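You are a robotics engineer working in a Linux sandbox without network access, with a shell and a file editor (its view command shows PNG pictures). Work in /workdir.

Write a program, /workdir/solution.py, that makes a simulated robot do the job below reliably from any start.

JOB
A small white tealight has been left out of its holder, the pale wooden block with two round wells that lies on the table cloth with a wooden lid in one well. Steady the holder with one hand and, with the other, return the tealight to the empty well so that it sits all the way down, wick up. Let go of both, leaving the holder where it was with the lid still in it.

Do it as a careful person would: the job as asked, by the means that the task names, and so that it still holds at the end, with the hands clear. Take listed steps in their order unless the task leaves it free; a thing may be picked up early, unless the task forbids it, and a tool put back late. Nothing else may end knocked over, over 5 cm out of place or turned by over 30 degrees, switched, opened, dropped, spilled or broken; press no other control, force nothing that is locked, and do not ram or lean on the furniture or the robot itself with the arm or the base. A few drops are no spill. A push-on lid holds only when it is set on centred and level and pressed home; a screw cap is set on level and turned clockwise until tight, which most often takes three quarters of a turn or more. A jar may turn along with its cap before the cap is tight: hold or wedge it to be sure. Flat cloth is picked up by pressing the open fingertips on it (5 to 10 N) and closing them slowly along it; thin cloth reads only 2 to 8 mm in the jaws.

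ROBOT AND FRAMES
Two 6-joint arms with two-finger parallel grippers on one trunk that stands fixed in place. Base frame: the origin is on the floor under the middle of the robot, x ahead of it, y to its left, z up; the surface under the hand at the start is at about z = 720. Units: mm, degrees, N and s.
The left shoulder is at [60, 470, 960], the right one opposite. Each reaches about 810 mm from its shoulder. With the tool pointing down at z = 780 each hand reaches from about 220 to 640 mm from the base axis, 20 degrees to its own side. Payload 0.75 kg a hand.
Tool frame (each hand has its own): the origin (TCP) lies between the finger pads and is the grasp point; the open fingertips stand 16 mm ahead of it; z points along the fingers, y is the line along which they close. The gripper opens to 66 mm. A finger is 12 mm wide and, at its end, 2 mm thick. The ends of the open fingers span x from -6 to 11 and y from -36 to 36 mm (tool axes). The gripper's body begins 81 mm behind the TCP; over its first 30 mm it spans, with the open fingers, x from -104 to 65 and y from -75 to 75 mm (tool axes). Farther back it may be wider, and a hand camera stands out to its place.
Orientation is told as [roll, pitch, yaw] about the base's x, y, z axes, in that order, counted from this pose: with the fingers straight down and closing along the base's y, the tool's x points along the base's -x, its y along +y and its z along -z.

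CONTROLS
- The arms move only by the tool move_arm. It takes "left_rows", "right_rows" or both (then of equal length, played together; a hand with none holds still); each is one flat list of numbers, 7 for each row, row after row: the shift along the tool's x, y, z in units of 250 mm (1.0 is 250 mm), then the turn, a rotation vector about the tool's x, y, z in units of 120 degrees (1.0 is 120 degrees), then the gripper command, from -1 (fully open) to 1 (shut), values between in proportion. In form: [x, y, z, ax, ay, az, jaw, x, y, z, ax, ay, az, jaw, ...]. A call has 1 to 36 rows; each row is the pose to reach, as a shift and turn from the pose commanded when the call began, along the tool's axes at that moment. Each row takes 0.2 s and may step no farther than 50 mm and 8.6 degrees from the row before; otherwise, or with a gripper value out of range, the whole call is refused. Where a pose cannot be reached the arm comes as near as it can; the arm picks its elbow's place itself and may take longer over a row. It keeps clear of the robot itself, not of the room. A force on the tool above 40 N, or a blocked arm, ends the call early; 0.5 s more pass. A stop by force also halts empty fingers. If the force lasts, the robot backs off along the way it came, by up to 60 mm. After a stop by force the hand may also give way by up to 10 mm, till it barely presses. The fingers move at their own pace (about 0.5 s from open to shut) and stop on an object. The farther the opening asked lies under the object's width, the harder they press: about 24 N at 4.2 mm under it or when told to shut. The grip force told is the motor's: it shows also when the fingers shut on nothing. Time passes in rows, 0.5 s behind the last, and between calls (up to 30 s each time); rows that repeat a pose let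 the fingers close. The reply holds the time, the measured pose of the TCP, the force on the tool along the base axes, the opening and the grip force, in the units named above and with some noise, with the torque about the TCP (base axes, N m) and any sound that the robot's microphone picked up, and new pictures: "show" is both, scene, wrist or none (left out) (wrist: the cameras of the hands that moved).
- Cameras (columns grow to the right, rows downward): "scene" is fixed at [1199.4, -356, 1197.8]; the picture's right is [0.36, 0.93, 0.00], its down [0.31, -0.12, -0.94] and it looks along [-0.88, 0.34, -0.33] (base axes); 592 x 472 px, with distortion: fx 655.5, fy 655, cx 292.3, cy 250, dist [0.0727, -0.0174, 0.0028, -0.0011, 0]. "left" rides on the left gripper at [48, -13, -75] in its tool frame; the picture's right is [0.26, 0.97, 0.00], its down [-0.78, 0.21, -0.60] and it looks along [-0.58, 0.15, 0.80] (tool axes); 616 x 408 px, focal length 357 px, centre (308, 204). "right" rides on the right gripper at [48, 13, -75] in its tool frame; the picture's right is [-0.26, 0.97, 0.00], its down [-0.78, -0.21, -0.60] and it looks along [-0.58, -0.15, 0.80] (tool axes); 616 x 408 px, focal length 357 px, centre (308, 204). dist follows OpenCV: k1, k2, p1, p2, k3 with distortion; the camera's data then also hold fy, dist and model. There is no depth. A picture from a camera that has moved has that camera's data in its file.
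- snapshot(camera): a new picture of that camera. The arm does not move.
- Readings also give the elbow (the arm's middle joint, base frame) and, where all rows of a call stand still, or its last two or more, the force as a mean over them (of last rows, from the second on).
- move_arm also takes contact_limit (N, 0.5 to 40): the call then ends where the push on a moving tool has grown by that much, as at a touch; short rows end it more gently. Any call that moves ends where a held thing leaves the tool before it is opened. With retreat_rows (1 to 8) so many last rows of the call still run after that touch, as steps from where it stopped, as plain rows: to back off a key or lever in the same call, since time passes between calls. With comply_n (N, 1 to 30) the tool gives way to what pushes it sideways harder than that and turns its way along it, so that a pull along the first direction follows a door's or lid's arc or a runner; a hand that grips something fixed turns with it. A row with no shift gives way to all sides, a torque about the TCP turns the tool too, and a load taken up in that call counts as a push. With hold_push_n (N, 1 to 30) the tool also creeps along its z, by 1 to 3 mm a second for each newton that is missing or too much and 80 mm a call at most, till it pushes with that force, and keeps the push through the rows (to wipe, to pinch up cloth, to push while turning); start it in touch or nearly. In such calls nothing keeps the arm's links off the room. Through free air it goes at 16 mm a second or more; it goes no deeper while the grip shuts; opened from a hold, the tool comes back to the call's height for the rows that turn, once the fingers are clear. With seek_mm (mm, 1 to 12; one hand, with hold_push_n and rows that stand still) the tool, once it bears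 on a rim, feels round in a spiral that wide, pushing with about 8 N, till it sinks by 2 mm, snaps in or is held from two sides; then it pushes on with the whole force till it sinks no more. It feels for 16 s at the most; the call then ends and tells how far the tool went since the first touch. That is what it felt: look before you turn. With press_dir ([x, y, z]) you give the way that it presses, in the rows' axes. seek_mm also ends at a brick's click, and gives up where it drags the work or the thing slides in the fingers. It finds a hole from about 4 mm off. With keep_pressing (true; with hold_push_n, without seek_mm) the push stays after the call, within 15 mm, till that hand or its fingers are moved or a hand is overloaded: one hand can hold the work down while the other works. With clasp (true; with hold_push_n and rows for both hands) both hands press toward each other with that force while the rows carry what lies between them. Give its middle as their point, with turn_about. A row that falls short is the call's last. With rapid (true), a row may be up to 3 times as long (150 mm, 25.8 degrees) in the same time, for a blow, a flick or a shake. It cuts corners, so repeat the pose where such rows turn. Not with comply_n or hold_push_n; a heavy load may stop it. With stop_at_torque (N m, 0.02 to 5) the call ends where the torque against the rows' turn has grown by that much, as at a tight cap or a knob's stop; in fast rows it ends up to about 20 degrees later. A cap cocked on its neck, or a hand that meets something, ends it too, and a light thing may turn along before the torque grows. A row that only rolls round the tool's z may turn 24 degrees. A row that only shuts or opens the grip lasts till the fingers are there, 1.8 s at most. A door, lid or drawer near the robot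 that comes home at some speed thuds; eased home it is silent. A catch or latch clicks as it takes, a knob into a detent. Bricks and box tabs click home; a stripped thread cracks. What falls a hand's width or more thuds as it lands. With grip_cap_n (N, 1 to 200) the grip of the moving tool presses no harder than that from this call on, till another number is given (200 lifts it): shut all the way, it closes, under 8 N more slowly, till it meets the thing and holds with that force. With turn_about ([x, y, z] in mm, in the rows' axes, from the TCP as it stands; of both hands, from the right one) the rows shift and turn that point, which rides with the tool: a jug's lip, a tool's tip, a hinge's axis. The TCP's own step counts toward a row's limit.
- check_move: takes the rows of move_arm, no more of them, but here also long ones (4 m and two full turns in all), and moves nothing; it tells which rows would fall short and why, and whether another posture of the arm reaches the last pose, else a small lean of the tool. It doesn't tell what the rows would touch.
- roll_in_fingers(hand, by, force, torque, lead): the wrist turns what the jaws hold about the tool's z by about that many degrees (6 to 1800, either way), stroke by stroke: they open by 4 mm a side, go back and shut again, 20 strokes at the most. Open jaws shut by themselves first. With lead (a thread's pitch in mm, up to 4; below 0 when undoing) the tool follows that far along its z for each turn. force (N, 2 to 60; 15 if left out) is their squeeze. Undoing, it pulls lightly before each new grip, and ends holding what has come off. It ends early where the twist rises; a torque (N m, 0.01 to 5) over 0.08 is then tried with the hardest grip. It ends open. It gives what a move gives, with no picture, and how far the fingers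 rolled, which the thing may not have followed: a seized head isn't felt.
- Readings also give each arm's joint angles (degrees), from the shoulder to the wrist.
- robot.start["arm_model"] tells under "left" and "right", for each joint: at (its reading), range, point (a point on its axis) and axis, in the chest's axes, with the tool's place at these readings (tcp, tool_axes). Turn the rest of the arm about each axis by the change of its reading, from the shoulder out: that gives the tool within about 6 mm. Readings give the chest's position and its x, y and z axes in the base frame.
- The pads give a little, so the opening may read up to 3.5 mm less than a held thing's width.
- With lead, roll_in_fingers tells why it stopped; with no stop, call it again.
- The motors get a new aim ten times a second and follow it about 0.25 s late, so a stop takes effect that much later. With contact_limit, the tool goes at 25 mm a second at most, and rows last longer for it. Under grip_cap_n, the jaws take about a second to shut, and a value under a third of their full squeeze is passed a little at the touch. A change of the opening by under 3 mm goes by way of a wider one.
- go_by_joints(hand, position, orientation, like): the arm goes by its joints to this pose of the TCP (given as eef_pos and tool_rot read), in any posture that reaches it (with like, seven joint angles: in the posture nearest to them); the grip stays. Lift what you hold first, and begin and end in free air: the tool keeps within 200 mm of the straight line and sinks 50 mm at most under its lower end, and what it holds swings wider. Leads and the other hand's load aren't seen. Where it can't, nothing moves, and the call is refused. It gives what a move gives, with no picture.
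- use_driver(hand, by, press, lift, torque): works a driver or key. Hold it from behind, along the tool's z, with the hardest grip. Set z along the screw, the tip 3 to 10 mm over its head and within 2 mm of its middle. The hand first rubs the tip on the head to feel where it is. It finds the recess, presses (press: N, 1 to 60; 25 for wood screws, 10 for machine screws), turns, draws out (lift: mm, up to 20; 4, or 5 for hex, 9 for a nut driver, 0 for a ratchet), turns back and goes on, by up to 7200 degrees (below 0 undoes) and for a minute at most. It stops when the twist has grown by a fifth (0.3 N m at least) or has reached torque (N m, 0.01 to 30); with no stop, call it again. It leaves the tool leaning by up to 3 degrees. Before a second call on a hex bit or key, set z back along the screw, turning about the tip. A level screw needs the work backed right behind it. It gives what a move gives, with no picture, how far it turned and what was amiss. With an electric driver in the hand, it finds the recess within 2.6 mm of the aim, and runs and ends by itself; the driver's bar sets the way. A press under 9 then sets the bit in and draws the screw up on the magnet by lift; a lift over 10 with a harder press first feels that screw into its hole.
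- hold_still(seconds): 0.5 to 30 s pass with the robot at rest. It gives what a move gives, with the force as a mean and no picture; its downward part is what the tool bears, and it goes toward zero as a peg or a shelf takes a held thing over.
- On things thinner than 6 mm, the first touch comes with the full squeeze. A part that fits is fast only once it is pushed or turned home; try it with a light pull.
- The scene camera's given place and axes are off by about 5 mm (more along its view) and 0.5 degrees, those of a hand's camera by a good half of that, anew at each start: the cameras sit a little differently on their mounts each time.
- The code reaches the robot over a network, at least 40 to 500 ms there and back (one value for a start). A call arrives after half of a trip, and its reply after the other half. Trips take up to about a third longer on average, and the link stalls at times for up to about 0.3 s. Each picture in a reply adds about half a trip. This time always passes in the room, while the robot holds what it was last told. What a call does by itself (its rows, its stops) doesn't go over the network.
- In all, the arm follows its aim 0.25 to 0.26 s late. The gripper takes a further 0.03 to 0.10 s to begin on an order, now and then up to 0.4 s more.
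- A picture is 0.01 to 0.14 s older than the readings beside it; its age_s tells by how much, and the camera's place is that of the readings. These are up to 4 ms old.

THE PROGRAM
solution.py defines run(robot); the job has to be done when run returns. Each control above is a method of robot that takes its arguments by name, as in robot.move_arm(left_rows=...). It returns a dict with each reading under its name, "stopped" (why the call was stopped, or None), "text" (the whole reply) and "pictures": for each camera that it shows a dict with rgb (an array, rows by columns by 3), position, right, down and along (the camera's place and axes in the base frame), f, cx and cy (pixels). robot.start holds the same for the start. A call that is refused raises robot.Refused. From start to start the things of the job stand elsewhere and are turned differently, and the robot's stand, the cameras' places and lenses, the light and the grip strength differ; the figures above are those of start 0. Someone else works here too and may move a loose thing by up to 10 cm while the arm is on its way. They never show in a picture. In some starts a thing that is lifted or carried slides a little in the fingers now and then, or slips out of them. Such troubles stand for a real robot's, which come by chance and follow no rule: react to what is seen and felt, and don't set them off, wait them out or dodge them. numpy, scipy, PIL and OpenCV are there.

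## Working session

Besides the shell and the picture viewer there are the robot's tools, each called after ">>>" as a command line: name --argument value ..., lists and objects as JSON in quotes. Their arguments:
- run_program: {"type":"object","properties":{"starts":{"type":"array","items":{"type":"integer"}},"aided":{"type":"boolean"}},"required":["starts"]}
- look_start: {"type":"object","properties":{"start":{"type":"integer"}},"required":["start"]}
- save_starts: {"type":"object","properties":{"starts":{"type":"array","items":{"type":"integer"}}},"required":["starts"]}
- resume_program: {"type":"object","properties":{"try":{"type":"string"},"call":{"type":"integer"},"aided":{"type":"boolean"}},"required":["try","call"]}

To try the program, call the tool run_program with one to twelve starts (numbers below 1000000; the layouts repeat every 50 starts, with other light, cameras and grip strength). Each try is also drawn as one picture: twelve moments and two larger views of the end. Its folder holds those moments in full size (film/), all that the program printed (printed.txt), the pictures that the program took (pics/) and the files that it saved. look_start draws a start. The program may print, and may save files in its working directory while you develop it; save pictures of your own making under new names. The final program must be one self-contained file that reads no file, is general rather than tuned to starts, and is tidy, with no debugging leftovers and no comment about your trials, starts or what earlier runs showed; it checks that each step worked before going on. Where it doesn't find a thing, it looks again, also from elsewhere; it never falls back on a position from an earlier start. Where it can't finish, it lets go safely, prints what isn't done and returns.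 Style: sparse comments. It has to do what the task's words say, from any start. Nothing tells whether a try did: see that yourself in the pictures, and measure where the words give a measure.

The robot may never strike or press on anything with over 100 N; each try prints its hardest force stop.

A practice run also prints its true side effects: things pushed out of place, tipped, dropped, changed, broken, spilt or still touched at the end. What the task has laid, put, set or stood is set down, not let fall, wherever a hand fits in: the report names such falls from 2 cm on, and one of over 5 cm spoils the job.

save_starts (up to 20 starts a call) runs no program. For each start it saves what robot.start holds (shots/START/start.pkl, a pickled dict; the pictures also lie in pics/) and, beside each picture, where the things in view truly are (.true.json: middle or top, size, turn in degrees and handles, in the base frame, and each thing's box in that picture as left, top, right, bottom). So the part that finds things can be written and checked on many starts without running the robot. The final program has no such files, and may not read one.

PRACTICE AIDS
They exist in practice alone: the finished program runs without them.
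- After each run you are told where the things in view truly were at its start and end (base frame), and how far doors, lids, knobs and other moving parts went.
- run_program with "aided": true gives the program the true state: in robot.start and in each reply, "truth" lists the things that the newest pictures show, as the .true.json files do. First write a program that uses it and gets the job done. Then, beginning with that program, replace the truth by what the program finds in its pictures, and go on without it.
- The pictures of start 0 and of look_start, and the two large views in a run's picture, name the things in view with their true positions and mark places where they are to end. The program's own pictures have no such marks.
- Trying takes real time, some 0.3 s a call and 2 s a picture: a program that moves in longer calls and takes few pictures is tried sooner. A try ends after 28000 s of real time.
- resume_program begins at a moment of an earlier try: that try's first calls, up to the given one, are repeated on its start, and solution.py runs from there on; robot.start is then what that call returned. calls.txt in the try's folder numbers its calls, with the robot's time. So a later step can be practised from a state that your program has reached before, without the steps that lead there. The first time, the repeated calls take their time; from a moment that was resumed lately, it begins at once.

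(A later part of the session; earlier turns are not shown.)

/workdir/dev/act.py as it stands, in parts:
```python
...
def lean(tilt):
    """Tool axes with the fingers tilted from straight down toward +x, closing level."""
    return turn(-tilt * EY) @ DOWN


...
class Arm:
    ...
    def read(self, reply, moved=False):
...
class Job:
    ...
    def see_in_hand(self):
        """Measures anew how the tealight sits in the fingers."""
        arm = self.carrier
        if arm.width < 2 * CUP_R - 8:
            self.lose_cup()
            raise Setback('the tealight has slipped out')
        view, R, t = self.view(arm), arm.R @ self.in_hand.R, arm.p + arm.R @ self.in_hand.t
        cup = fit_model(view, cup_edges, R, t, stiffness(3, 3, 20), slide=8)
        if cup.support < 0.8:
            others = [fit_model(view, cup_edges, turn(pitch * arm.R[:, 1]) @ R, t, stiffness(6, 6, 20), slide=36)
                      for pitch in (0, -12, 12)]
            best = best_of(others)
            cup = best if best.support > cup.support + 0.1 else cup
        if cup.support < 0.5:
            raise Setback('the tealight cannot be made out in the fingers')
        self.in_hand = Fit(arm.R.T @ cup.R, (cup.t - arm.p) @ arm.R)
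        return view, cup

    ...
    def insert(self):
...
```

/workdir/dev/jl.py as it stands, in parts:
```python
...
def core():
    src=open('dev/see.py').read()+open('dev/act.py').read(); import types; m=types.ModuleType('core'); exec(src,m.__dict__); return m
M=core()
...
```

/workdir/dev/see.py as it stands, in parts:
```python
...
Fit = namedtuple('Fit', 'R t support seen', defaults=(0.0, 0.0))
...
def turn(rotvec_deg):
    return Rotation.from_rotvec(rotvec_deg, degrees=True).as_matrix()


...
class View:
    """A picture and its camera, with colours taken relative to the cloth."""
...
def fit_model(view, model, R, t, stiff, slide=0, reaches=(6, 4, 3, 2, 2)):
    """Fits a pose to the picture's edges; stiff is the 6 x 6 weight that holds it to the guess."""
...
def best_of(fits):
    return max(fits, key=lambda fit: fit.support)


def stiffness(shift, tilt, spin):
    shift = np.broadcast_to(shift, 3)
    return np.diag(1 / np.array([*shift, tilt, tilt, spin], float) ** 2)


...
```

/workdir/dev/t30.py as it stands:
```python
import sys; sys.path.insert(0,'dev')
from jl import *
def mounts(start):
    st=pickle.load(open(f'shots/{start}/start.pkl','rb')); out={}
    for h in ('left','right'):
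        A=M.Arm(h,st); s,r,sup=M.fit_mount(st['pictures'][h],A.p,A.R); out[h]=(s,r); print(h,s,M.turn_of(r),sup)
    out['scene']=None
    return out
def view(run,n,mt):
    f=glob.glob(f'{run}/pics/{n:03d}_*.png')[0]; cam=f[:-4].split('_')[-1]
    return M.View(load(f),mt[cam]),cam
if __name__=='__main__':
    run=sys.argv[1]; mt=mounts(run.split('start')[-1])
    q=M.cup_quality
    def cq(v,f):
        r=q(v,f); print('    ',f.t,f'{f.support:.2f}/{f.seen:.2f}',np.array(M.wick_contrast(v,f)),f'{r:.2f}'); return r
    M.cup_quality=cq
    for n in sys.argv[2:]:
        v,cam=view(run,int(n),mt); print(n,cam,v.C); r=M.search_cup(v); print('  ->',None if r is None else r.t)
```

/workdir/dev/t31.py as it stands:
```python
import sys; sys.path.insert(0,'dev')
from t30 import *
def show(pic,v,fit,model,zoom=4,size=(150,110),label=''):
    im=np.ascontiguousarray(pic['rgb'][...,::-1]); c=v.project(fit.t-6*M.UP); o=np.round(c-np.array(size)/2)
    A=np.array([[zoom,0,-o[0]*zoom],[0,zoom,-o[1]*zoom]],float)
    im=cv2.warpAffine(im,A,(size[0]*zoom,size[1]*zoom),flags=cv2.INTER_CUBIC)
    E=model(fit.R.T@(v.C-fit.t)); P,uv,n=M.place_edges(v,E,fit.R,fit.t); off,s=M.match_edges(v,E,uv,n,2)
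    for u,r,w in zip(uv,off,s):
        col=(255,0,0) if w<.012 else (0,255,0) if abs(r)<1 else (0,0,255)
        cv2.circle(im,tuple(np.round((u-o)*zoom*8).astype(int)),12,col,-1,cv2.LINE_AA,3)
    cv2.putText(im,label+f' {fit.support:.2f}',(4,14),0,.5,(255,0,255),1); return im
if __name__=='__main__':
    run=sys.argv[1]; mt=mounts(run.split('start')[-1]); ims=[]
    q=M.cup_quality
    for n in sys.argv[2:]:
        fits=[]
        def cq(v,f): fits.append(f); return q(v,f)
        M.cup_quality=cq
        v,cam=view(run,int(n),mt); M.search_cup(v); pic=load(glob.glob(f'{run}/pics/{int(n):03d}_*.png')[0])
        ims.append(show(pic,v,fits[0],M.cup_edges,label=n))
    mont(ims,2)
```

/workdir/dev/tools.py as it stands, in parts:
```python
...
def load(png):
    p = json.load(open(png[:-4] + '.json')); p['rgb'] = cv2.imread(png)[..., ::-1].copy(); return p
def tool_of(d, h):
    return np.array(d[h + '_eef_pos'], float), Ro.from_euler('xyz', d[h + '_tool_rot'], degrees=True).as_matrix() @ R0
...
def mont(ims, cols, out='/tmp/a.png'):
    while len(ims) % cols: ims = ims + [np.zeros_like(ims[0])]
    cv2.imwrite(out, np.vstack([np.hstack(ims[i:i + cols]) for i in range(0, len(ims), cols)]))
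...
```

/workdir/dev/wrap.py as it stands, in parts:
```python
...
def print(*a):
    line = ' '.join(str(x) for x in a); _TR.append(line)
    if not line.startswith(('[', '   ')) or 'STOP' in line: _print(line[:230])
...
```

>>> resume_program --try "040_start1032" --call 23 --aided false

```text
start 1032: the program ran to its end; ended at 280 s after 90 calls; force stops 0; side effects: none; picture: runs/044_start1032/film.png
truly, at the start (base frame, mm): wooden holder block middle [470.0, 0.0, 736.0], turned -90.0 degrees; tealight middle [560.0, 68.0, 728.0], turned 177.0 degrees; block top [470.0, 21.0, 735.0], turned -90.0 degrees; round wooden lid middle [470.0, -22.0, 740.0], turned -90.0 degrees; foil wrapping sheet middle [460.0, -400.0, 721.0], its own corners [[388.0, -305.0, 721.0], [374.0, -484.0, 720.0], [534.0, -495.0, 720.0], [545.0, -317.0, 721.0]], 100% lying open; felt waxing block middle [650.0, 230.0, 735.0], turned -98.0 degrees; beeswax block middle [700.0, -180.0, 732.0], turned -78.0 degrees; sanding block middle [720.0, -50.0, 735.0], turned -15.0 degrees
truly, at the end (base frame, mm): wooden holder block middle [470.0, 1.0, 736.0], turned -90.0 degrees; tealight middle [471.0, 22.0, 743.0], turned -165.0 degrees; block top [470.0, 22.0, 735.0], turned -90.0 degrees; round wooden lid middle [470.0, -20.0, 740.0], turned -90.0 degrees; foil wrapping sheet middle [460.0, -400.0, 721.0], its own corners [[388.0, -305.0, 721.0], [374.0, -484.0, 720.0], [534.0, -495.0, 720.0], [545.0, -317.0, 721.0]], 100% lying open; felt waxing block middle [650.0, 230.0, 735.0], turned -98.0 degrees; beeswax block middle [700.0, -180.0, 732.0], turned -78.0 degrees; sanding block middle [720.0, -50.0, 735.0], turned -15.0 degrees
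Looking again: the tealight cannot be made out in the fingers
The tealight sits in its well.
```

```bash
cd /workdir && cut -c1-190 runs/044_start1032/trace.txt | grep -v follow | sed -n 1,95p
```

```text
[5] search_holder [462.2   3.1 741.4] ax [-0.6  0.5] 0.98/1.00
[5] find holder [462.2   3.1 741.4] ax [-0.6  0.5] 0.98/1.00
[6] go right [ 461.2 -111.5  808.7] miss [-1.   2.2  8.3] [ 0.3 -0.3  0.1] q5 47
[6] search_holder [444.4   8.7 742.3] ax [-0.8  1.9] 1.00/0.85
[7] go right [453.2 -67.2 778.4] miss [-0.5 -1.8 -1.5] [-0.1 -0.  -0.1] q5 48
[8] go right [454.6 -42.5 755.4] miss [-0.1  0.2 -0.6] [ 0.1 -0.1  0.3] q5 47
[9] go right [456.  -26.4 741.6] miss [ 1.  -0.4 -0.7] [-0.3  0.1 -0.3] q5 46
[9] close_in [453.5   8.6 744.7] ax [-1.   1.8] 0.94/1.00
[10] set_jaws right 0 -> 44.5
[11] go left [404.5  82.8 819. ] miss [ 2.9 -0.2 12.1] [-0.4 -0.9  0.2] q5 17
[11] search_holder [473.5   5.6 737.2] ax [ 2.  -2.7] 0.97/0.96
[12] go left [452.1  50.3 784.3] miss [-0.2 -0.2 -1.9] [-0.1  0.3  0. ] q5 19
[12] inspect_holder [473.1   2.6 741.9] ax [ 2.2 -2.5] 0.97/0.84
   seated False [ 0.5 -0.5 -5.7] 0.06 [21.7 35.3]
[14] set_jaws right 66.0 -> 66.1
[15] go right [459.8 -51.2 787. ] miss [-1.   0.8 -0. ] [0.4 0.3 0.1] q5 48
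[16] go right [ 466.7 -119.9  859.3] miss [-0.9  0.3  1.1] [ 0.4 -0.1  0.1] q5 56
[17] go left [381.2 170.1 992.3] miss [-0.7  0.7  0.1] [-0.2 -0.4 -0. ] q5 82
[18] go right [ 379.7 -175.8  973. ] miss [-1.3 -1.4 -0.3] [-0.7 -0.3 -0.1] q5 80
[20] go left [235. 350. 970.] miss [-0.1  0.1  1.6] [-0.7 -0.4  0.3] q5 85
[21] go left [381.2 170.1 992.3] miss [ 0.  -1.9 -1.4] [ 0.2  0.2 -0.1] q5 83
[22] go right [ 235. -350.  970.] miss [0.2 1.2 0.8] [ 0.6 -0.6 -0.2] q5 85
[23] go right [ 379.7 -175.8  973. ] miss [-1.   0.5 -1.9] [0.  0.3 0.2] q5 80
[24] go left [274.  200.5 870. ] miss [0.3 1.7 1.8] [ 0.2 -0.3 -0. ] q5 12
[24] find tealight [604.2  -9.3 703.7] ax [ 1.  -1.7] 0.63/1.00
[25] go left [551.7  37.  778.7] miss [ -4.3  -0.1 -10.9] [ 0.6  1.3 -0.2] q5 31
[25] sight_cup [599.9 -18.3 724.2] ax [ 2.1 -2. ] 0.89/1.00
[25] plan_grip (5.4, 'right', False, (45, 0, 58))
[26] go left [381.2 170.1 992.3] miss [-2.3  1.7  2.5] [-0.4 -0.8 -0. ] q5 81
[27] go right [546.2 -63.2 799.2] miss [ 1.3 -0.5 -3.8] [-0.4  0.5 -0.2] q5 32
[27] sight_cup [595.6 -21.  724.1] ax [-0.5  5.3] 0.93/1.00
[28] go right [566.2 -44.6 777.2] miss [-0.3 -0.1 -0.8] [-0.3  0.2  0.3] q5 16
[29] go right [579.4 -28.6 754.3] miss [-1.2  0.  -2.3] [-0.1  0.1  0.1] q5 17
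[30] go right [587.  -22.2 742.3] miss [0.5 0.2 1.1] [ 0.1 -0.2 -0. ] q5 19
[31] go right [590.1 -20.8 735.5] miss [ 0.6  0.1 -0.3] [-0.1 -0.  -0.4] q5 20
[31] close_in [596.3 -15.2 726.4] ax [-1.   5.7] 0.96/0.92
[32] set_jaws right 0 -> 36.7
[32] see_in_hand [-0.4 -0.7 12. ] ax [-40.5   0.2] 0.00/0.00 sup 0.87 w 36.7
[33] go right [590.1 -20.3 784.9] miss [ 1.3 -0.9  2.4] [ 0.3 -0.6 -0.7] q5 23
[33] see_in_hand [-0.6 -1.1 12.4] ax [-40.5   0.2] 0.00/0.00 sup 0.92 w 36.7
[34] go right [591.4 -21.2 787.3] miss [-0.1 -0.1  0.2] [-0.1  0.1  0. ] q5 23
[35] go right [359.6  67.8 783.7] miss [ 1.9 -1.9  1.3] [-0.3 -0.8  0.3] q5 4
[36] go right [360.4  66.6 742.9] miss [-1.6  0.2 -1.4] [-0.2  0.2  0.1] q5 0
[37] go right [360.5  66.3 733.9] miss [1.5 1.8 5.2] [ 0.5 -0.   0.1] q5 -1
[38] set_jaws right 56 -> 55.4
[39] go right [362.   67.3 806. ] miss [ 0.  -1.3 -1.4] [-0.4  0.3 -0.3] q5 6
[40] go right [ 379.7 -175.8  973. ] miss [-1.6 -1.5 -0.7] [0.7 0.1 0.2] q5 79
[41] go left [323.4 128.6 801.4] miss [2.4 0.  0.3] [ 0.3 -0.2  0.1] q5 4
[41] sight_cup [379.7  81.4 724.5] ax [ 0.9 -2.9] 0.92/1.00
[41] plan_grip (0.0, 'left', True, (31, 0, 58))
[42] go left [358.5 107.4 778. ] miss [-0.9  0.1 -1.2] [ 0.  -0.2  0. ] q5 8
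[43] go left [368.6  90.3 757.8] miss [-1.2  1.9 -1.1] [0.3 0.3 0.2] q5 9
[44] go left [373.8  82.3 745.9] miss [ 0.2 -1.6  0.1] [-0.3 -0.  -0.5] q5 8
[45] go left [374.9  79.  739.6] miss [0.8 0.9 1.3] [-0.  -0.1  0.6] q5 9
[45] close_in [378.6  77.  729.9] ax [ 1.9 -2.9] 0.81/0.94
[46] set_jaws left 0 -> 36.7
[46] see_in_hand [ 1.7  0.8 11.6] ax [-29.3   0.1] 0.00/0.00 sup 0.86 w 36.7
[47] go left [375.7  79.8 790.7] miss [ 0.4  0.2 -0.7] [-0.   0.2  0.2] q5 16
Looking again: the tealight cannot be made out in the fingers
[48] go left [376.1  80.  790. ] miss [ 0.4 -0.7  0.9] [0. 0. 0.] q5 16
[49] go left [391.9  67.1 789.8] miss [-1.3  1.  -2.3] [ 0.2 -0.  -0.2] q5 18
[50] go left [390.4  68.9 749. ] miss [ 0.6 -1.4  0.3] [-0.2  0.1  0.1] q5 13
[51] go left [390.1  69.3 740. ] miss [ 2.  -1.9  5.9] [-0.6 -0.5 -0.1] q5 11
[52] set_jaws left 56 -> 55.7
[53] go left [391.4  68.8 812.3] miss [-0.4  1.7 -2.8] [0.3 0.3 0.2] q5 21
[54] go left [451.8  47.3 788.9] miss [-0.9 -1.2 -0.6] [ 0.2 -0.1 -0.2] q5 20
[54] inspect_holder [473.    3.5 742.1] ax [ 2.3 -2.7] 0.98/0.86
   seated False [-0.  -0.3 -4.4] 0.03 [11.  39.1]
[55] go left [348.  121.5 804.9] miss [ 0.6 -0.6  3. ] [-0.4 -0.1  0. ] q5 6
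[55] sight_cup [394.4  68.1 724. ] ax [ 1.5 -2.3] 0.94/1.00
[55] plan_grip (0.0, 'left', True, (31, 0, 58))
[56] go left [372.9  94.  777.4] miss [ 1.6  1.7 -1.8] [ 0.1 -0.2  0.1] q5 10
[57] go left [385.6  77.9 758. ] miss [-2.1 -0.7  0.3] [ 0.1 -0.   0.1] q5 11
[58] go left [391.6  70.7 746. ] miss [-0.2 -1.3 -0.7] [-0.1  0.1 -0.4] q5 12
[59] go left [392.7  67.3 739.9] miss [ 0.5  0.2 -0.1] [-0.1  0.1  0. ] q5 12
[59] close_in [395.   64.5 730.1] ax [ 2.  -2.9] 0.78/0.94
[60] set_jaws left 0 -> 36.7
[60] see_in_hand [1.4 0.9 9.9] ax [-28.9  -0.1] 0.00/0.00 sup 0.78 w 36.7
[61] go left [393.1  67.1 789.6] miss [-0.6  2.2 -0.9] [ 0.5  0.2 -0. ] q5 18
[61] see_in_hand [ 1.4  1.  10. ] ax [-28.6   0.4] 0.00/0.00 sup 0.75 w 36.7
[62] go left [470.1 113.2 788.7] miss [-1.1 -1.3  0.8] [-0.3  0.1 -0.3] q5 22
[63] go right [ 465.4 -103.8  814.8] miss [-1.   0.5 -1.7] [ 0.1  0.5 -0.3] q5 52
[63] search_holder [446.2   5.4 740.4] ax [-0.6  2.3] 0.99/0.89
[64] go right [455.1 -70.2 777.1] miss [ 0.8 -0.3 -0.6] [-0.2 -0.  -0.1] q5 48
[65] go right [455.2 -42.4 755. ] miss [ 0.1  0.3 -1. ] [-0.1 -0.2  0.4] q5 47
[66] go right [456.6 -26.  741.8] miss [ 0.6 -0.7 -0.1] [ 0.   0.1 -0.2] q5 46
[66] close_in [453.9   9.  744.5] ax [-1.1  1.9] 0.94/1.00
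[67] set_jaws right 0 -> 44.5
[68] go left [468.8  34.2 785.1] miss [ 0.6  1.  -3.4] [0.2 0.1 0.4] q5 31
[68] see_in_hand [ 1.3  0.4 10.2] ax [-28.6  -0.1] 0.00/0.00 sup 0.80 w 36.7
[68] bring_over_well ((-8, 4, 16), 15) FOOT [-7.3  4.6 10.5] tilt 0.5 H [472.7   4.  743.9] ax [ 2.4 -2.8] 0.82/0.34
[69] go left [468.7  35.1 787.2] miss [-0.6 -1.  -0. ] [ 0.3 -0.1  0. ] q5 32
[69] see_in_hand [ 1.8  0.6 10.2] ax [-28.6  -0.1] 0.00/0.00 sup 0.81 w 36.7
[69] bring_over_well ((-8, 4, 16), 15) FOOT [-7.7  2.6 16.3] tilt 0.8 H [472.9   4.8 743.3] ax [ 2.5 -2.8] 0.92/0.37
[70] go left [469.3  32.1 780.7] miss [-0.9 -0.6  0.8] [-0.3 -0.1 -0.5] q5 31
```

```bash
cd /workdir && cat dev/pic.py; python3 dev/pic.py runs/044_start1032 46 47 60 61
```

```text
import sys; sys.path.insert(0,'dev')
from jl import *
_C={}
def call_pic(run,n,cam):
    if run not in _C: _C[run]=(pickle.load(open(run+'/log.pkl','rb')),{f:json.load(open(f[:-4]+'.json')) for f in sorted(glob.glob(run+'/pics/*.png'))})
    (st,log),J=_C[run]
    if n==0: return load(f'{run}/pics/000_{cam}.png')
    k=sum(cam in r['pictures'] for _,_,r in log[:n]); assert cam in log[n-1][2]['pictures']
    fs=[f for f in J if f.endswith(cam+'.png')]; p=load(fs[k]); p['file']=fs[k]; return p
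def mount(run,cam):
    call_pic(run,0,cam); st=_C[run][0][0]; A=M.Arm(cam,st); return M.fit_mount(call_pic(run,0,cam),A.p,A.R)[:2]
def view(run,n,cam='left'): return M.View(call_pic(run,n,cam),None if cam=='scene' else mount(run,cam))
def overlay(run,n,cam,fits,zoom=1):
    p=call_pic(run,n,cam); V=view(run,n,cam); im=cv2.resize(np.ascontiguousarray(p['rgb'][...,::-1]),None,fx=zoom,fy=zoom,interpolation=cv2.INTER_CUBIC)
    for model,f in fits:
        E=model(f.R.T@(V.C-f.t)); P,uv,nn=M.place_edges(V,E,f.R,f.t)
        for u,s in zip(uv,V.sees(uv)): cv2.circle(im,tuple(np.round((u+.5)*zoom*8-4).astype(int)),8,(0,255,0) if s else (255,0,0),-1,cv2.LINE_AA,3)
    cv2.putText(im,f'{run[5:]} {n}',(4,14),0,.5,(255,0,255),1)
    return im
if __name__=='__main__':
    ims=[]
    for a in sys.argv[2:]:
        n,_,cam=a.partition(':'); im=overlay(sys.argv[1],int(n),cam or 'left',[]); ims.append(cv2.copyMakeBorder(im,0,max(0,480-im.shape[0]),0,max(0,640-im.shape[1]),0)[:480,:640])
    mont(ims,2)Traceback (most recent call last):
  File "/workdir/dev/pic.py", line 23, in <module>
    n,_,cam=a.partition(':'); im=overlay(sys.argv[1],int(n),cam or 'left',[]); ims.append(cv2.copyMakeBorder(im,0,max(0,480-im.shape[0]),0,max(0,640-im.shape[1]),0)[:480,:640])
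                                 ~~~~~~~^^^^^^^^^^^^^^^^^^^^^^^^^^^^^^^^^^^^^
  File "/workdir/dev/pic.py", line 14, in overlay
    p=call_pic(run,n,cam); V=view(run,n,cam); im=cv2.resize(np.ascontiguousarray(p['rgb'][...,::-1]),None,fx=zoom,fy=zoom,interpolation=cv2.INTER_CUBIC)
                             ~~~~^^^^^^^^^^^
  File "/workdir/dev/pic.py", line 12, in view
    def view(run,n,cam='left'): return M.View(call_pic(run,n,cam),None if cam=='scene' else mount(run,cam))
                                                                                            ~~~~~^^^^^^^^^
  File "/workdir/dev/pic.py", line 11, in mount
    call_pic(run,0,cam); st=_C[run][0][0]; A=M.Arm(cam,st); return M.fit_mount(call_pic(run,0,cam),A.p,A.R)[:2]
    ~~~~~~~~^^^^^^^^^^^
  File "/workdir/dev/pic.py", line 7, in call_pic
    if n==0: return load(f'{run}/pics/000_{cam}.png')
                    ~~~~^^^^^^^^^^^^^^^^^^^^^^^^^^^^^
  File "/workdir/dev/tools.py", line 9, in load
    p = json.load(open(png[:-4] + '.json')); p['rgb'] = cv2.imread(png)[..., ::-1].copy(); return p
                  ~~~~^^^^^^^^^^^^^^^^^^^^
FileNotFoundError: [Errno 2] No such file or directory: 'runs/044_start1032/pics/000_left.json'
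```

View /tmp/a.png

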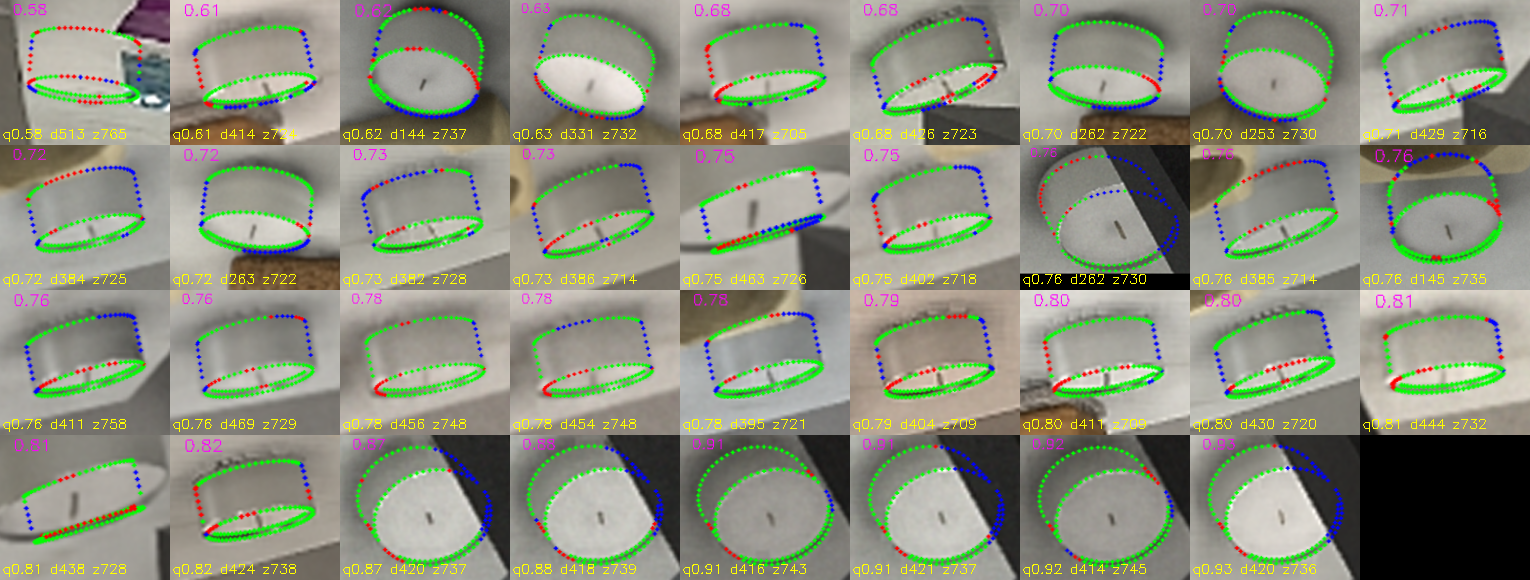

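```bash
cd /workdir && cat > dev/t36.py <<'E'
import sys; sys.path.insert(0,'dev')
from t31 import *
run='runs/044_start1032'; st,log=pickle.load(open(run+'/log.pkl','rb')); mt=mounts(1032)
J={f:json.load(open(f[:-4]+'.json')) for f in sorted(glob.glob(run+'/pics/*_left.png'))}
ims=[]
for n in (46,47,60,61):
    r=log[n-1][2]; pos=r['pictures']['left']['position']; f=min(J,key=lambda f:np.linalg.norm(np.array(J[f]['position'])-pos)); print(f)
    pic=load(f); v=M.View(pic,mt['left']); p,R=tool_of(r,'left')
    g=M.Fit(R@M.lean(31).T,p+R@[1.7,.8,11.]); fit=M.fit_model(v,M.cup_edges,g.R,g.t,M.stiffness(3,3,20),slide=8)
    print((fit.t-p)@R,fit.support)
    ims.append(show(pic,v,fit,M.cup_edges,zoom=2,size=(320,230),label=str(n)))
mont(ims,2)
E
python3 dev/t36.py
```

```text
left [ 1.9  -1.13  1.09] [0.06 0.12 0.08] 0.9861111111111112
right [ 2.34 -4.42  0.61] [ 0.17 -0.08  0.19] 0.9583333333333334
runs/044_start1032/pics/093_left.png
[ 1.41  0.77 11.41] 0.8571020993803498
runs/044_start1032/pics/095_left.png
[1.46 0.51 9.15] 0.16384083380224784
runs/044_start1032/pics/110_left.png
[1.1  0.86 9.69] 0.7786553021318409
runs/044_start1032/pics/111_left.png
[1.05 0.97 9.81] 0.7548840128416991
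```

View /tmp/a.png

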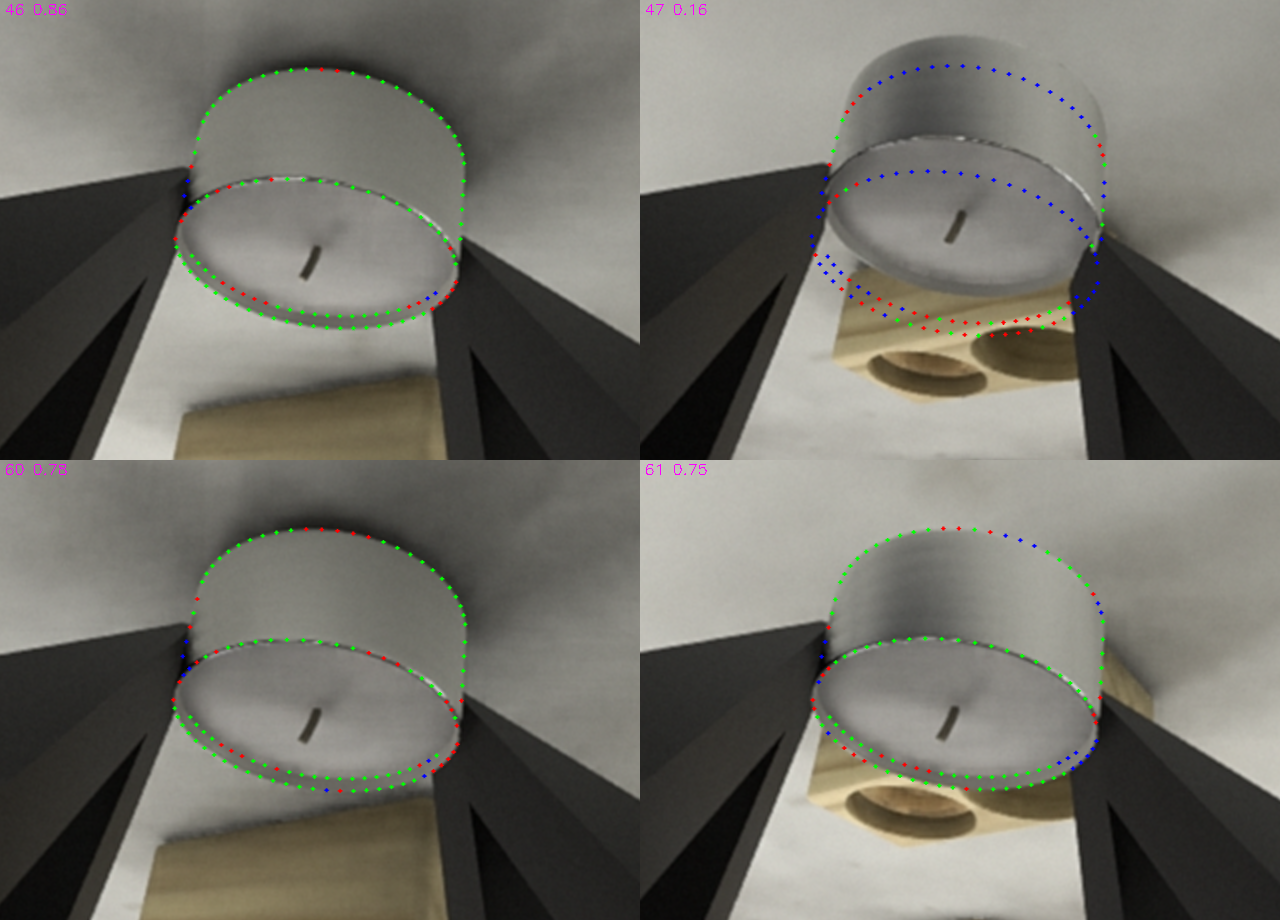

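```bash
cd /workdir && python3 - <<'E'
a=open('dev/act.py').read()
old=a[a.index("            others = [fit_model(view, cup_edges, turn(pitch"):a.index("            cup = best if best.support")]
new='''            best = best_of(fit_model(view, cup_edges, turn(pitch * arm.R[:, 1]) @ R, t - sunk * R[:, 2],
                                     stiffness(6, 6, 20), slide=12 if sunk else 36)
                           for pitch, sunk in itertools.product((0, -12, 12), (0, 4, 8)))
'''
a=a.replace(old,new); open('dev/act.py','w').write(a)
E
cat >> dev/t36.py <<'E'
r=log[46][2]; pic=load('runs/044_start1032/pics/095_left.png'); v=M.View(pic,mt['left']); p,R=tool_of(r,'left')
R0,t0=R@M.lean(31).T,p+R@[1.7,.8,11.6]
import itertools
for pitch,sunk in itertools.product((0,-12,12),(0,4,8)):
    f=M.fit_model(v,M.cup_edges,M.turn(pitch*R[:,1])@R0,t0-sunk*R0[:,2],M.stiffness(6,6,20),slide=12 if sunk else 36); print(pitch,sunk,(f.t-p)@R,(R.T@f.R)[:2,2]*57.3,f.support)
E
python3 dev/t36.py | tail -9; cat dev/see.py dev/act.py dev/wrap.py > solution.py; python3 -c "import solution"
```

```text
0 0 [-4.74  0.73  2.83] [-33.01  -2.07] 0.38317158086719943
0 4 [ 3.7   0.75 15.76] [-28.72  -0.28] 0.6495767126926001
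0 8 [ 3.69  0.75 15.78] [-28.71  -0.26] 0.6496433468936456
-12 0 [-5.27  0.23  5.41] [-21.41  -2.45] 0.2277117166435523
-12 4 [ 5.59 -0.27  5.55] [-22.47  -1.27] 0.44450779416900726
-12 8 [ 4.05  0.46 13.04] [-26.37  -0.44] 0.5676241294077176
12 0 [-4.56 -0.13  2.56] [-39.08  -0.24] 0.24038759101935003
12 4 [ 3.19  1.15 19.06] [-31.24   0.19] 0.4848354335125897
12 8 [ 2.49  1.68 22.41] [-32.52  -0.2 ] 0.4278672420562096
```

>>> run_program --starts '[1036,1037,1038,1039,1040,1041,1042,1043,1044,1045,1046,1047]' --aided false

```text
start 1036: the program ran to its end; ended at 115 s after 52 calls; force stops 0; side effects: none; picture: runs/045_start1036/film.png
truly, at the start (base frame, mm): wooden holder block middle [420.0, -50.0, 736.0], turned -90.0 degrees; tealight middle [306.0, 75.0, 728.0], turned 63.0 degrees; block top [420.0, -29.0, 735.0], turned -90.0 degrees; round wooden lid middle [420.0, -72.0, 740.0], turned -90.0 degrees; felt waxing block middle [600.0, 180.0, 735.0], turned -98.0 degrees; sanding block middle [670.0, -100.0, 735.0], turned -15.0 degrees; beeswax block middle [650.0, -230.0, 732.0], turned -78.0 degrees; foil wrapping sheet middle [410.0, -450.0, 721.0], its own corners [[338.0, -355.0, 721.0], [324.0, -534.0, 720.0], [484.0, -545.0, 720.0], [495.0, -367.0, 721.0]], 100% lying open
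truly, at the end (base frame, mm): wooden holder block middle [421.0, -50.0, 736.0], turned -90.0 degrees; tealight middle [421.0, -29.0, 743.0], turned 66.0 degrees; block top [421.0, -29.0, 735.0], turned -90.0 degrees; round wooden lid middle [420.0, -72.0, 740.0], turned -90.0 degrees; felt waxing block middle [600.0, 180.0, 735.0], turned -98.0 degrees; sanding block middle [670.0, -100.0, 735.0], turned -15.0 degrees; beeswax block middle [650.0, -230.0, 732.0], turned -78.0 degrees; foil wrapping sheet middle [410.0, -450.0, 721.0], its own corners [[338.0, -355.0, 721.0], [324.0, -534.0, 720.0], [484.0, -545.0, 720.0], [495.0, -367.0, 721.0]], 100% lying open
The tealight sits in its well.

start 1037: the program ran to its end; ended at 229 s after 92 calls; force stops 0; side effects: none; picture: runs/045_start1037/film.png
truly, at the start (base frame, mm): wooden holder block middle [226.0, -297.0, 736.0], turned -135.0 degrees; tealight middle [279.0, -115.0, 728.0], turned 14.0 degrees; block top [241.0, -282.0, 735.0], turned -135.0 degrees; round wooden lid middle [211.0, -312.0, 740.0], turned -135.0 degrees; sanding block middle [368.0, -509.0, 735.0], turned -60.0 degrees; beeswax block middle [262.0, -587.0, 732.0], turned -123.0 degrees
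truly, at the end (base frame, mm): wooden holder block middle [231.0, -293.0, 736.0], turned -135.0 degrees; tealight middle [245.0, -279.0, 743.0], turned -6.0 degrees; block top [246.0, -278.0, 735.0], turned -135.0 degrees; round wooden lid middle [215.0, -308.0, 740.0], turned -134.0 degrees; sanding block middle [368.0, -509.0, 735.0], turned -60.0 degrees; beeswax block middle [262.0, -587.0, 732.0], turned -123.0 degrees; felt waxing block middle [516.0, -262.0, 735.0], turned -143.0 degrees
Looking again: the holder slides in the fingers
The tealight sits in its well.

start 1038: the program ran to its end; ended at 90 s after 39 calls; force stops 0; side effects: none; picture: runs/045_start1038/film.png
truly, at the start (base frame, mm): wooden holder block middle [370.0, -50.0, 736.0], turned -90.0 degrees; tealight middle [326.0, 92.0, 728.0], turned -141.0 degrees; block top [370.0, -29.0, 735.0], turned -90.0 degrees; round wooden lid middle [370.0, -72.0, 740.0], turned -90.0 degrees; felt waxing block middle [550.0, 180.0, 735.0], turned -98.0 degrees; sanding block middle [620.0, -100.0, 735.0], turned -15.0 degrees; beeswax block middle [600.0, -230.0, 732.0], turned -78.0 degrees; foil wrapping sheet middle [360.0, -450.0, 721.0], its own corners [[288.0, -355.0, 721.0], [274.0, -534.0, 720.0], [434.0, -545.0, 720.0], [445.0, -367.0, 721.0]], 100% lying open
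truly, at the end (base frame, mm): wooden holder block middle [369.0, -49.0, 736.0], turned -90.0 degrees; tealight middle [369.0, -28.0, 743.0], turned -144.0 degrees; block top [369.0, -28.0, 735.0], turned -90.0 degrees; round wooden lid middle [369.0, -71.0, 740.0], turned -90.0 degrees; sanding block middle [620.0, -100.0, 735.0], turned -15.0 degrees; beeswax block middle [600.0, -230.0, 732.0], turned -78.0 degrees; foil wrapping sheet middle [360.0, -450.0, 721.0], its own corners [[288.0, -355.0, 721.0], [274.0, -534.0, 720.0], [434.0, -545.0, 720.0], [445.0, -367.0, 721.0]], 100% lying open
The tealight sits in its well.

start 1039: the program ran to its end; ended at 91 s after 37 calls; force stops 0; side effects: none; picture: runs/045_start1039/film.png
truly, at the start (base frame, mm): wooden holder block middle [370.0, -50.0, 736.0], turned -90.0 degrees; tealight middle [314.0, 42.0, 728.0], turned -176.0 degrees; block top [370.0, -29.0, 735.0], turned -90.0 degrees; round wooden lid middle [370.0, -72.0, 740.0], turned -90.0 degrees; felt waxing block middle [550.0, 180.0, 735.0], turned -98.0 degrees; sanding block middle [620.0, -100.0, 735.0], turned -15.0 degrees; beeswax block middle [600.0, -230.0, 732.0], turned -78.0 degrees
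truly, at the end (base frame, mm): wooden holder block middle [371.0, -51.0, 736.0], turned -91.0 degrees; tealight middle [372.0, -29.0, 743.0], turned -174.0 degrees; block top [371.0, -29.0, 735.0], turned -91.0 degrees; round wooden lid middle [371.0, -72.0, 740.0], turned -91.0 degrees; felt waxing block middle [550.0, 180.0, 735.0], turned -98.0 degrees; sanding block middle [620.0, -100.0, 735.0], turned -15.0 degrees; beeswax block middle [600.0, -230.0, 732.0], turned -78.0 degrees
The tealight sits in its well.

start 1040: the program ran to its end; ended at 85 s after 36 calls; force stops 0; side effects: none; picture: runs/045_start1040/film.png
truly, at the start (base frame, mm): wooden holder block middle [420.0, -50.0, 736.0], turned -90.0 degrees; tealight middle [464.0, 128.0, 728.0], turned -91.0 degrees; block top [420.0, -29.0, 735.0], turned -90.0 degrees; round wooden lid middle [420.0, -72.0, 740.0], turned -90.0 degrees; felt waxing block middle [600.0, 180.0, 735.0], turned -98.0 degrees; foil wrapping sheet middle [410.0, -450.0, 721.0], its own corners [[338.0, -355.0, 721.0], [324.0, -534.0, 720.0], [484.0, -545.0, 720.0], [495.0, -367.0, 721.0]], 100% lying open; beeswax block middle [650.0, -230.0, 732.0], turned -78.0 degrees
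truly, at the end (base frame, mm): wooden holder block middle [421.0, -50.0, 736.0], turned -90.0 degrees; tealight middle [421.0, -28.0, 743.0], turned -101.0 degrees; block top [420.0, -28.0, 735.0], turned -90.0 degrees; round wooden lid middle [421.0, -71.0, 740.0], turned -90.0 degrees; felt waxing block middle [600.0, 180.0, 735.0], turned -98.0 degrees; foil wrapping sheet middle [410.0, -450.0, 721.0], its own corners [[338.0, -355.0, 721.0], [324.0, -534.0, 720.0], [484.0, -545.0, 720.0], [495.0, -367.0, 721.0]], 100% lying open; beeswax block middle [650.0, -230.0, 732.0], turned -78.0 degrees
The tealight sits in its well.

start 1041: the program ran to its end; ended at 97 s after 36 calls; force stops 0; side effects: none; picture: runs/045_start1041/film.png
truly, at the start (base frame, mm): wooden holder block middle [420.0, 0.0, 736.0], turned -90.0 degrees; tealight middle [471.0, 88.0, 728.0], turned 9.0 degrees; block top [420.0, 21.0, 735.0], turned -90.0 degrees; round wooden lid middle [420.0, -22.0, 740.0], turned -90.0 degrees; felt waxing block middle [600.0, 230.0, 735.0], turned -98.0 degrees; foil wrapping sheet middle [410.0, -400.0, 721.0], its own corners [[338.0, -305.0, 721.0], [324.0, -484.0, 720.0], [484.0, -495.0, 720.0], [495.0, -317.0, 721.0]], 100% lying open; beeswax block middle [650.0, -180.0, 732.0], turned -78.0 degrees; sanding block middle [670.0, -50.0, 735.0], turned -15.0 degrees
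truly, at the end (base frame, mm): wooden holder block middle [419.0, 0.0, 736.0], turned -90.0 degrees; tealight middle [419.0, 22.0, 743.0], turned 0.0 degrees; block top [419.0, 22.0, 735.0], turned -90.0 degrees; round wooden lid middle [419.0, -21.0, 740.0], turned -90.0 degrees; felt waxing block middle [600.0, 230.0, 735.0], turned -98.0 degrees; foil wrapping sheet middle [410.0, -400.0, 721.0], its own corners [[338.0, -305.0, 721.0], [324.0, -484.0, 720.0], [484.0, -495.0, 720.0], [495.0, -317.0, 721.0]], 100% lying open; beeswax block middle [650.0, -180.0, 732.0], turned -78.0 degrees; sanding block middle [670.0, -50.0, 735.0], turned -15.0 degrees
The tealight sits in its well.

start 1042: the program ran to its end; ended at 97 s after 36 calls; force stops 0; side effects: none; picture: runs/045_start1042/film.png
truly, at the start (base frame, mm): wooden holder block middle [370.0, -50.0, 736.0], turned -90.0 degrees; tealight middle [450.0, 10.0, 728.0], turned 57.0 degrees; block top [370.0, -29.0, 735.0], turned -90.0 degrees; felt waxing block middle [550.0, 180.0, 735.0], turned -98.0 degrees; round wooden lid middle [370.0, -72.0, 740.0], turned -90.0 degrees; beeswax block middle [600.0, -230.0, 732.0], turned -78.0 degrees; sanding block middle [620.0, -100.0, 735.0], turned -15.0 degrees; foil wrapping sheet middle [360.0, -450.0, 721.0], its own corners [[288.0, -355.0, 721.0], [274.0, -534.0, 720.0], [434.0, -545.0, 720.0], [445.0, -367.0, 721.0]], 100% lying open
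truly, at the end (base frame, mm): wooden holder block middle [371.0, -50.0, 736.0], turned -89.0 degrees; tealight middle [371.0, -28.0, 743.0], turned 46.0 degrees; block top [371.0, -28.0, 735.0], turned -89.0 degrees; felt waxing block middle [550.0, 180.0, 735.0], turned -98.0 degrees; round wooden lid middle [372.0, -71.0, 740.0], turned -89.0 degrees; beeswax block middle [600.0, -230.0, 732.0], turned -78.0 degrees; sanding block middle [620.0, -100.0, 735.0], turned -15.0 degrees; foil wrapping sheet middle [360.0, -450.0, 721.0], its own corners [[288.0, -355.0, 721.0], [274.0, -534.0, 720.0], [434.0, -545.0, 720.0], [445.0, -367.0, 721.0]], 100% lying open
The tealight sits in its well.

start 1043: the program ran to its end; ended at 102 s after 42 calls; force stops 0; side effects: none; picture: runs/045_start1043/film.png
truly, at the start (base frame, mm): wooden holder block middle [470.0, -50.0, 736.0], turned -90.0 degrees; tealight middle [501.0, 80.0, 728.0], turned 176.0 degrees; block top [470.0, -29.0, 735.0], turned -90.0 degrees; round wooden lid middle [470.0, -72.0, 740.0], turned -90.0 degrees; felt waxing block middle [650.0, 180.0, 735.0], turned -98.0 degrees; foil wrapping sheet middle [460.0, -450.0, 721.0], its own corners [[388.0, -355.0, 721.0], [374.0, -534.0, 720.0], [534.0, -545.0, 720.0], [545.0, -367.0, 721.0]], 100% lying open
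truly, at the end (base frame, mm): wooden holder block middle [472.0, -50.0, 736.0], turned -89.0 degrees; tealight middle [471.0, -28.0, 743.0], turned 168.0 degrees; block top [471.0, -28.0, 735.0], turned -89.0 degrees; round wooden lid middle [472.0, -71.0, 740.0], turned -89.0 degrees; felt waxing block middle [650.0, 180.0, 735.0], turned -98.0 degrees; foil wrapping sheet middle [460.0, -450.0, 721.0], its own corners [[388.0, -355.0, 721.0], [374.0, -534.0, 720.0], [534.0, -545.0, 720.0], [545.0, -367.0, 721.0]], 100% lying open
The tealight sits in its well.

start 1044: the program ran to its end; ended at 104 s after 42 calls; force stops 0; side effects: none; picture: runs/045_start1044/film.png
truly, at the start (base frame, mm): wooden holder block middle [420.0, -50.0, 736.0], turned -90.0 degrees; tealight middle [540.0, 20.0, 728.0], turned 86.0 degrees; block top [420.0, -29.0, 735.0], turned -90.0 degrees; round wooden lid middle [420.0, -72.0, 740.0], turned -90.0 degrees; felt waxing block middle [600.0, 180.0, 735.0], turned -98.0 degrees; foil wrapping sheet middle [410.0, -450.0, 721.0], its own corners [[338.0, -355.0, 721.0], [324.0, -534.0, 720.0], [484.0, -545.0, 720.0], [495.0, -367.0, 721.0]], 100% lying open
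truly, at the end (base frame, mm): wooden holder block middle [419.0, -49.0, 736.0], turned -90.0 degrees; tealight middle [419.0, -27.0, 743.0], turned 77.0 degrees; block top [419.0, -27.0, 735.0], turned -90.0 degrees; round wooden lid middle [420.0, -70.0, 740.0], turned -90.0 degrees; foil wrapping sheet middle [410.0, -450.0, 721.0], its own corners [[338.0, -355.0, 721.0], [324.0, -534.0, 720.0], [484.0, -545.0, 720.0], [495.0, -367.0, 721.0]], 100% lying open
The tealight sits in its well.

start 1045: the program ran to its end; ended at 99 s after 38 calls; force stops 0; side effects: none; picture: runs/045_start1045/film.png
truly, at the start (base frame, mm): wooden holder block middle [370.0, -50.0, 736.0], turned -90.0 degrees; tealight middle [289.0, 125.0, 728.0], turned 169.0 degrees; block top [370.0, -29.0, 735.0], turned -90.0 degrees; round wooden lid middle [370.0, -72.0, 740.0], turned -90.0 degrees; felt waxing block middle [550.0, 180.0, 735.0], turned -98.0 degrees; sanding block middle [620.0, -100.0, 735.0], turned -15.0 degrees; beeswax block middle [600.0, -230.0, 732.0], turned -78.0 degrees
truly, at the end (base frame, mm): wooden holder block middle [371.0, -49.0, 736.0], turned -90.0 degrees; tealight middle [371.0, -27.0, 743.0], turned 171.0 degrees; block top [371.0, -28.0, 735.0], turned -90.0 degrees; round wooden lid middle [372.0, -71.0, 740.0], turned -90.0 degrees; felt waxing block middle [550.0, 180.0, 735.0], turned -98.0 degrees; sanding block middle [620.0, -100.0, 735.0], turned -15.0 degrees; beeswax block middle [600.0, -230.0, 732.0], turned -78.0 degrees; foil wrapping sheet middle [360.0, -450.0, 721.0], its own corners [[288.0, -355.0, 721.0], [274.0, -534.0, 720.0], [434.0, -545.0, 720.0], [445.0, -367.0, 721.0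]], 100% lying open
The tealight sits in its well.

start 1046: the program ran to its end; ended at 93 s after 39 calls; force stops 0; side effects: none; picture: runs/045_start1046/film.png
truly, at the start (base frame, mm): wooden holder block middle [470.0, -50.0, 736.0], turned -90.0 degrees; tealight middle [544.0, 158.0, 728.0], turned -87.0 degrees; block top [470.0, -29.0, 735.0], turned -90.0 degrees; round wooden lid middle [470.0, -72.0, 740.0], turned -90.0 degrees; felt waxing block middle [650.0, 180.0, 735.0], turned -98.0 degrees
truly, at the end (base frame, mm): wooden holder block middle [470.0, -50.0, 736.0], turned -90.0 degrees; tealight middle [470.0, -28.0, 743.0], turned -103.0 degrees; block top [470.0, -28.0, 735.0], turned -90.0 degrees; round wooden lid middle [469.0, -72.0, 740.0], turned -90.0 degrees; felt waxing block middle [650.0, 180.0, 735.0], turned -98.0 degrees
The tealight sits in its well.

start 1047: the program ran to its end; ended at 171 s after 66 calls; force stops 5, the hardest at 40 N; side effects: none; picture: runs/045_start1047/film.png
truly, at the start (base frame, mm): wooden holder block middle [370.0, -50.0, 736.0], turned -90.0 degrees; tealight middle [296.0, -11.0, 728.0], turned -63.0 degrees; block top [370.0, -29.0, 735.0], turned -90.0 degrees; round wooden lid middle [370.0, -72.0, 740.0], turned -90.0 degrees; felt waxing block middle [550.0, 180.0, 735.0], turned -98.0 degrees; beeswax block middle [600.0, -230.0, 732.0], turned -78.0 degrees; foil wrapping sheet middle [360.0, -450.0, 721.0], its own corners [[288.0, -355.0, 721.0], [274.0, -534.0, 720.0], [434.0, -545.0, 720.0], [445.0, -367.0, 721.0]], 100% lying open; sanding block middle [620.0, -100.0, 735.0], turned -15.0 degrees
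truly, at the end (base frame, mm): wooden holder block middle [370.0, -50.0, 736.0], turned -90.0 degrees; tealight middle [370.0, -28.0, 743.0], turned -4.0 degrees; block top [370.0, -28.0, 735.0], turned -90.0 degrees; round wooden lid middle [370.0, -71.0, 740.0], turned -89.0 degrees; beeswax block middle [600.0, -230.0, 732.0], turned -78.0 degrees; foil wrapping sheet middle [360.0, -450.0, 721.0], its own corners [[288.0, -355.0, 721.0], [274.0, -534.0, 720.0], [434.0, -545.0, 720.0], [445.0, -367.0, 721.0]], 100% lying open; sanding block middle [620.0, -100.0, 735.0], turned -15.0 degrees
   STOP 13 stopped in row 16 (left hand): the force on the tool passed its limit at 40 N (the readings are from after the stop) (hand on the other arm); the commanded pose is now the measured one
Looking again: the left hand was stopped: stopped in row 16 (left hand): the force on the tool passed its limit at 40 N (the readings are from after the stop) (hand on the other arm); the commanded pose is now the measured one
   STOP 15 stopped in row 5 (left hand): the force on the tool passed its limit at 40 N (the readings are from after the stop) (hand on the other arm); the commanded pose is now the measured one
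Looking again: the left hand was stopped: stopped in row 5 (left hand): the force on the tool passed its limit at 40 N (the readings are from after the stop) (hand on the other arm); the commanded pose is now the measured one
   STOP 17 stopped in row 6 (left hand): the force on the tool passed its limit at 40 N (the readings are from after the stop) (hand on the other arm); the commanded pose is now the measured one
Looking again: the left hand was stopped: stopped in row 6 (left hand): the force on the tool passed its limit at 40 N (the readings are from after the stop) (hand on the other arm); the commanded pose is now the measured one
   STOP 19 stopped in row 5 (left hand): the force on the tool passed its limit at 40 N (the readings are from after the stop) (hand on the other arm); the commanded pose is now the measured one
Looking again: the left hand was stopped: stopped in row 5 (left hand): the force on the tool passed its limit at 40 N (the readings are from after the stop) (hand on the other arm); the commanded pose is now the measured one
   STOP 22 stopped in row 6 (left hand): the force on the tool passed its limit at 40 N (the readings are from after the stop) (hand on the other arm); the commanded pose is now the measured one
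Looking again: the left hand was stopped: stopped in row 6 (left hand): the force on the tool passed its limit at 40 N (the readings are from after the stop) (hand on the other arm); the commanded pose is now the measured one
The tealight sits in its well.
```

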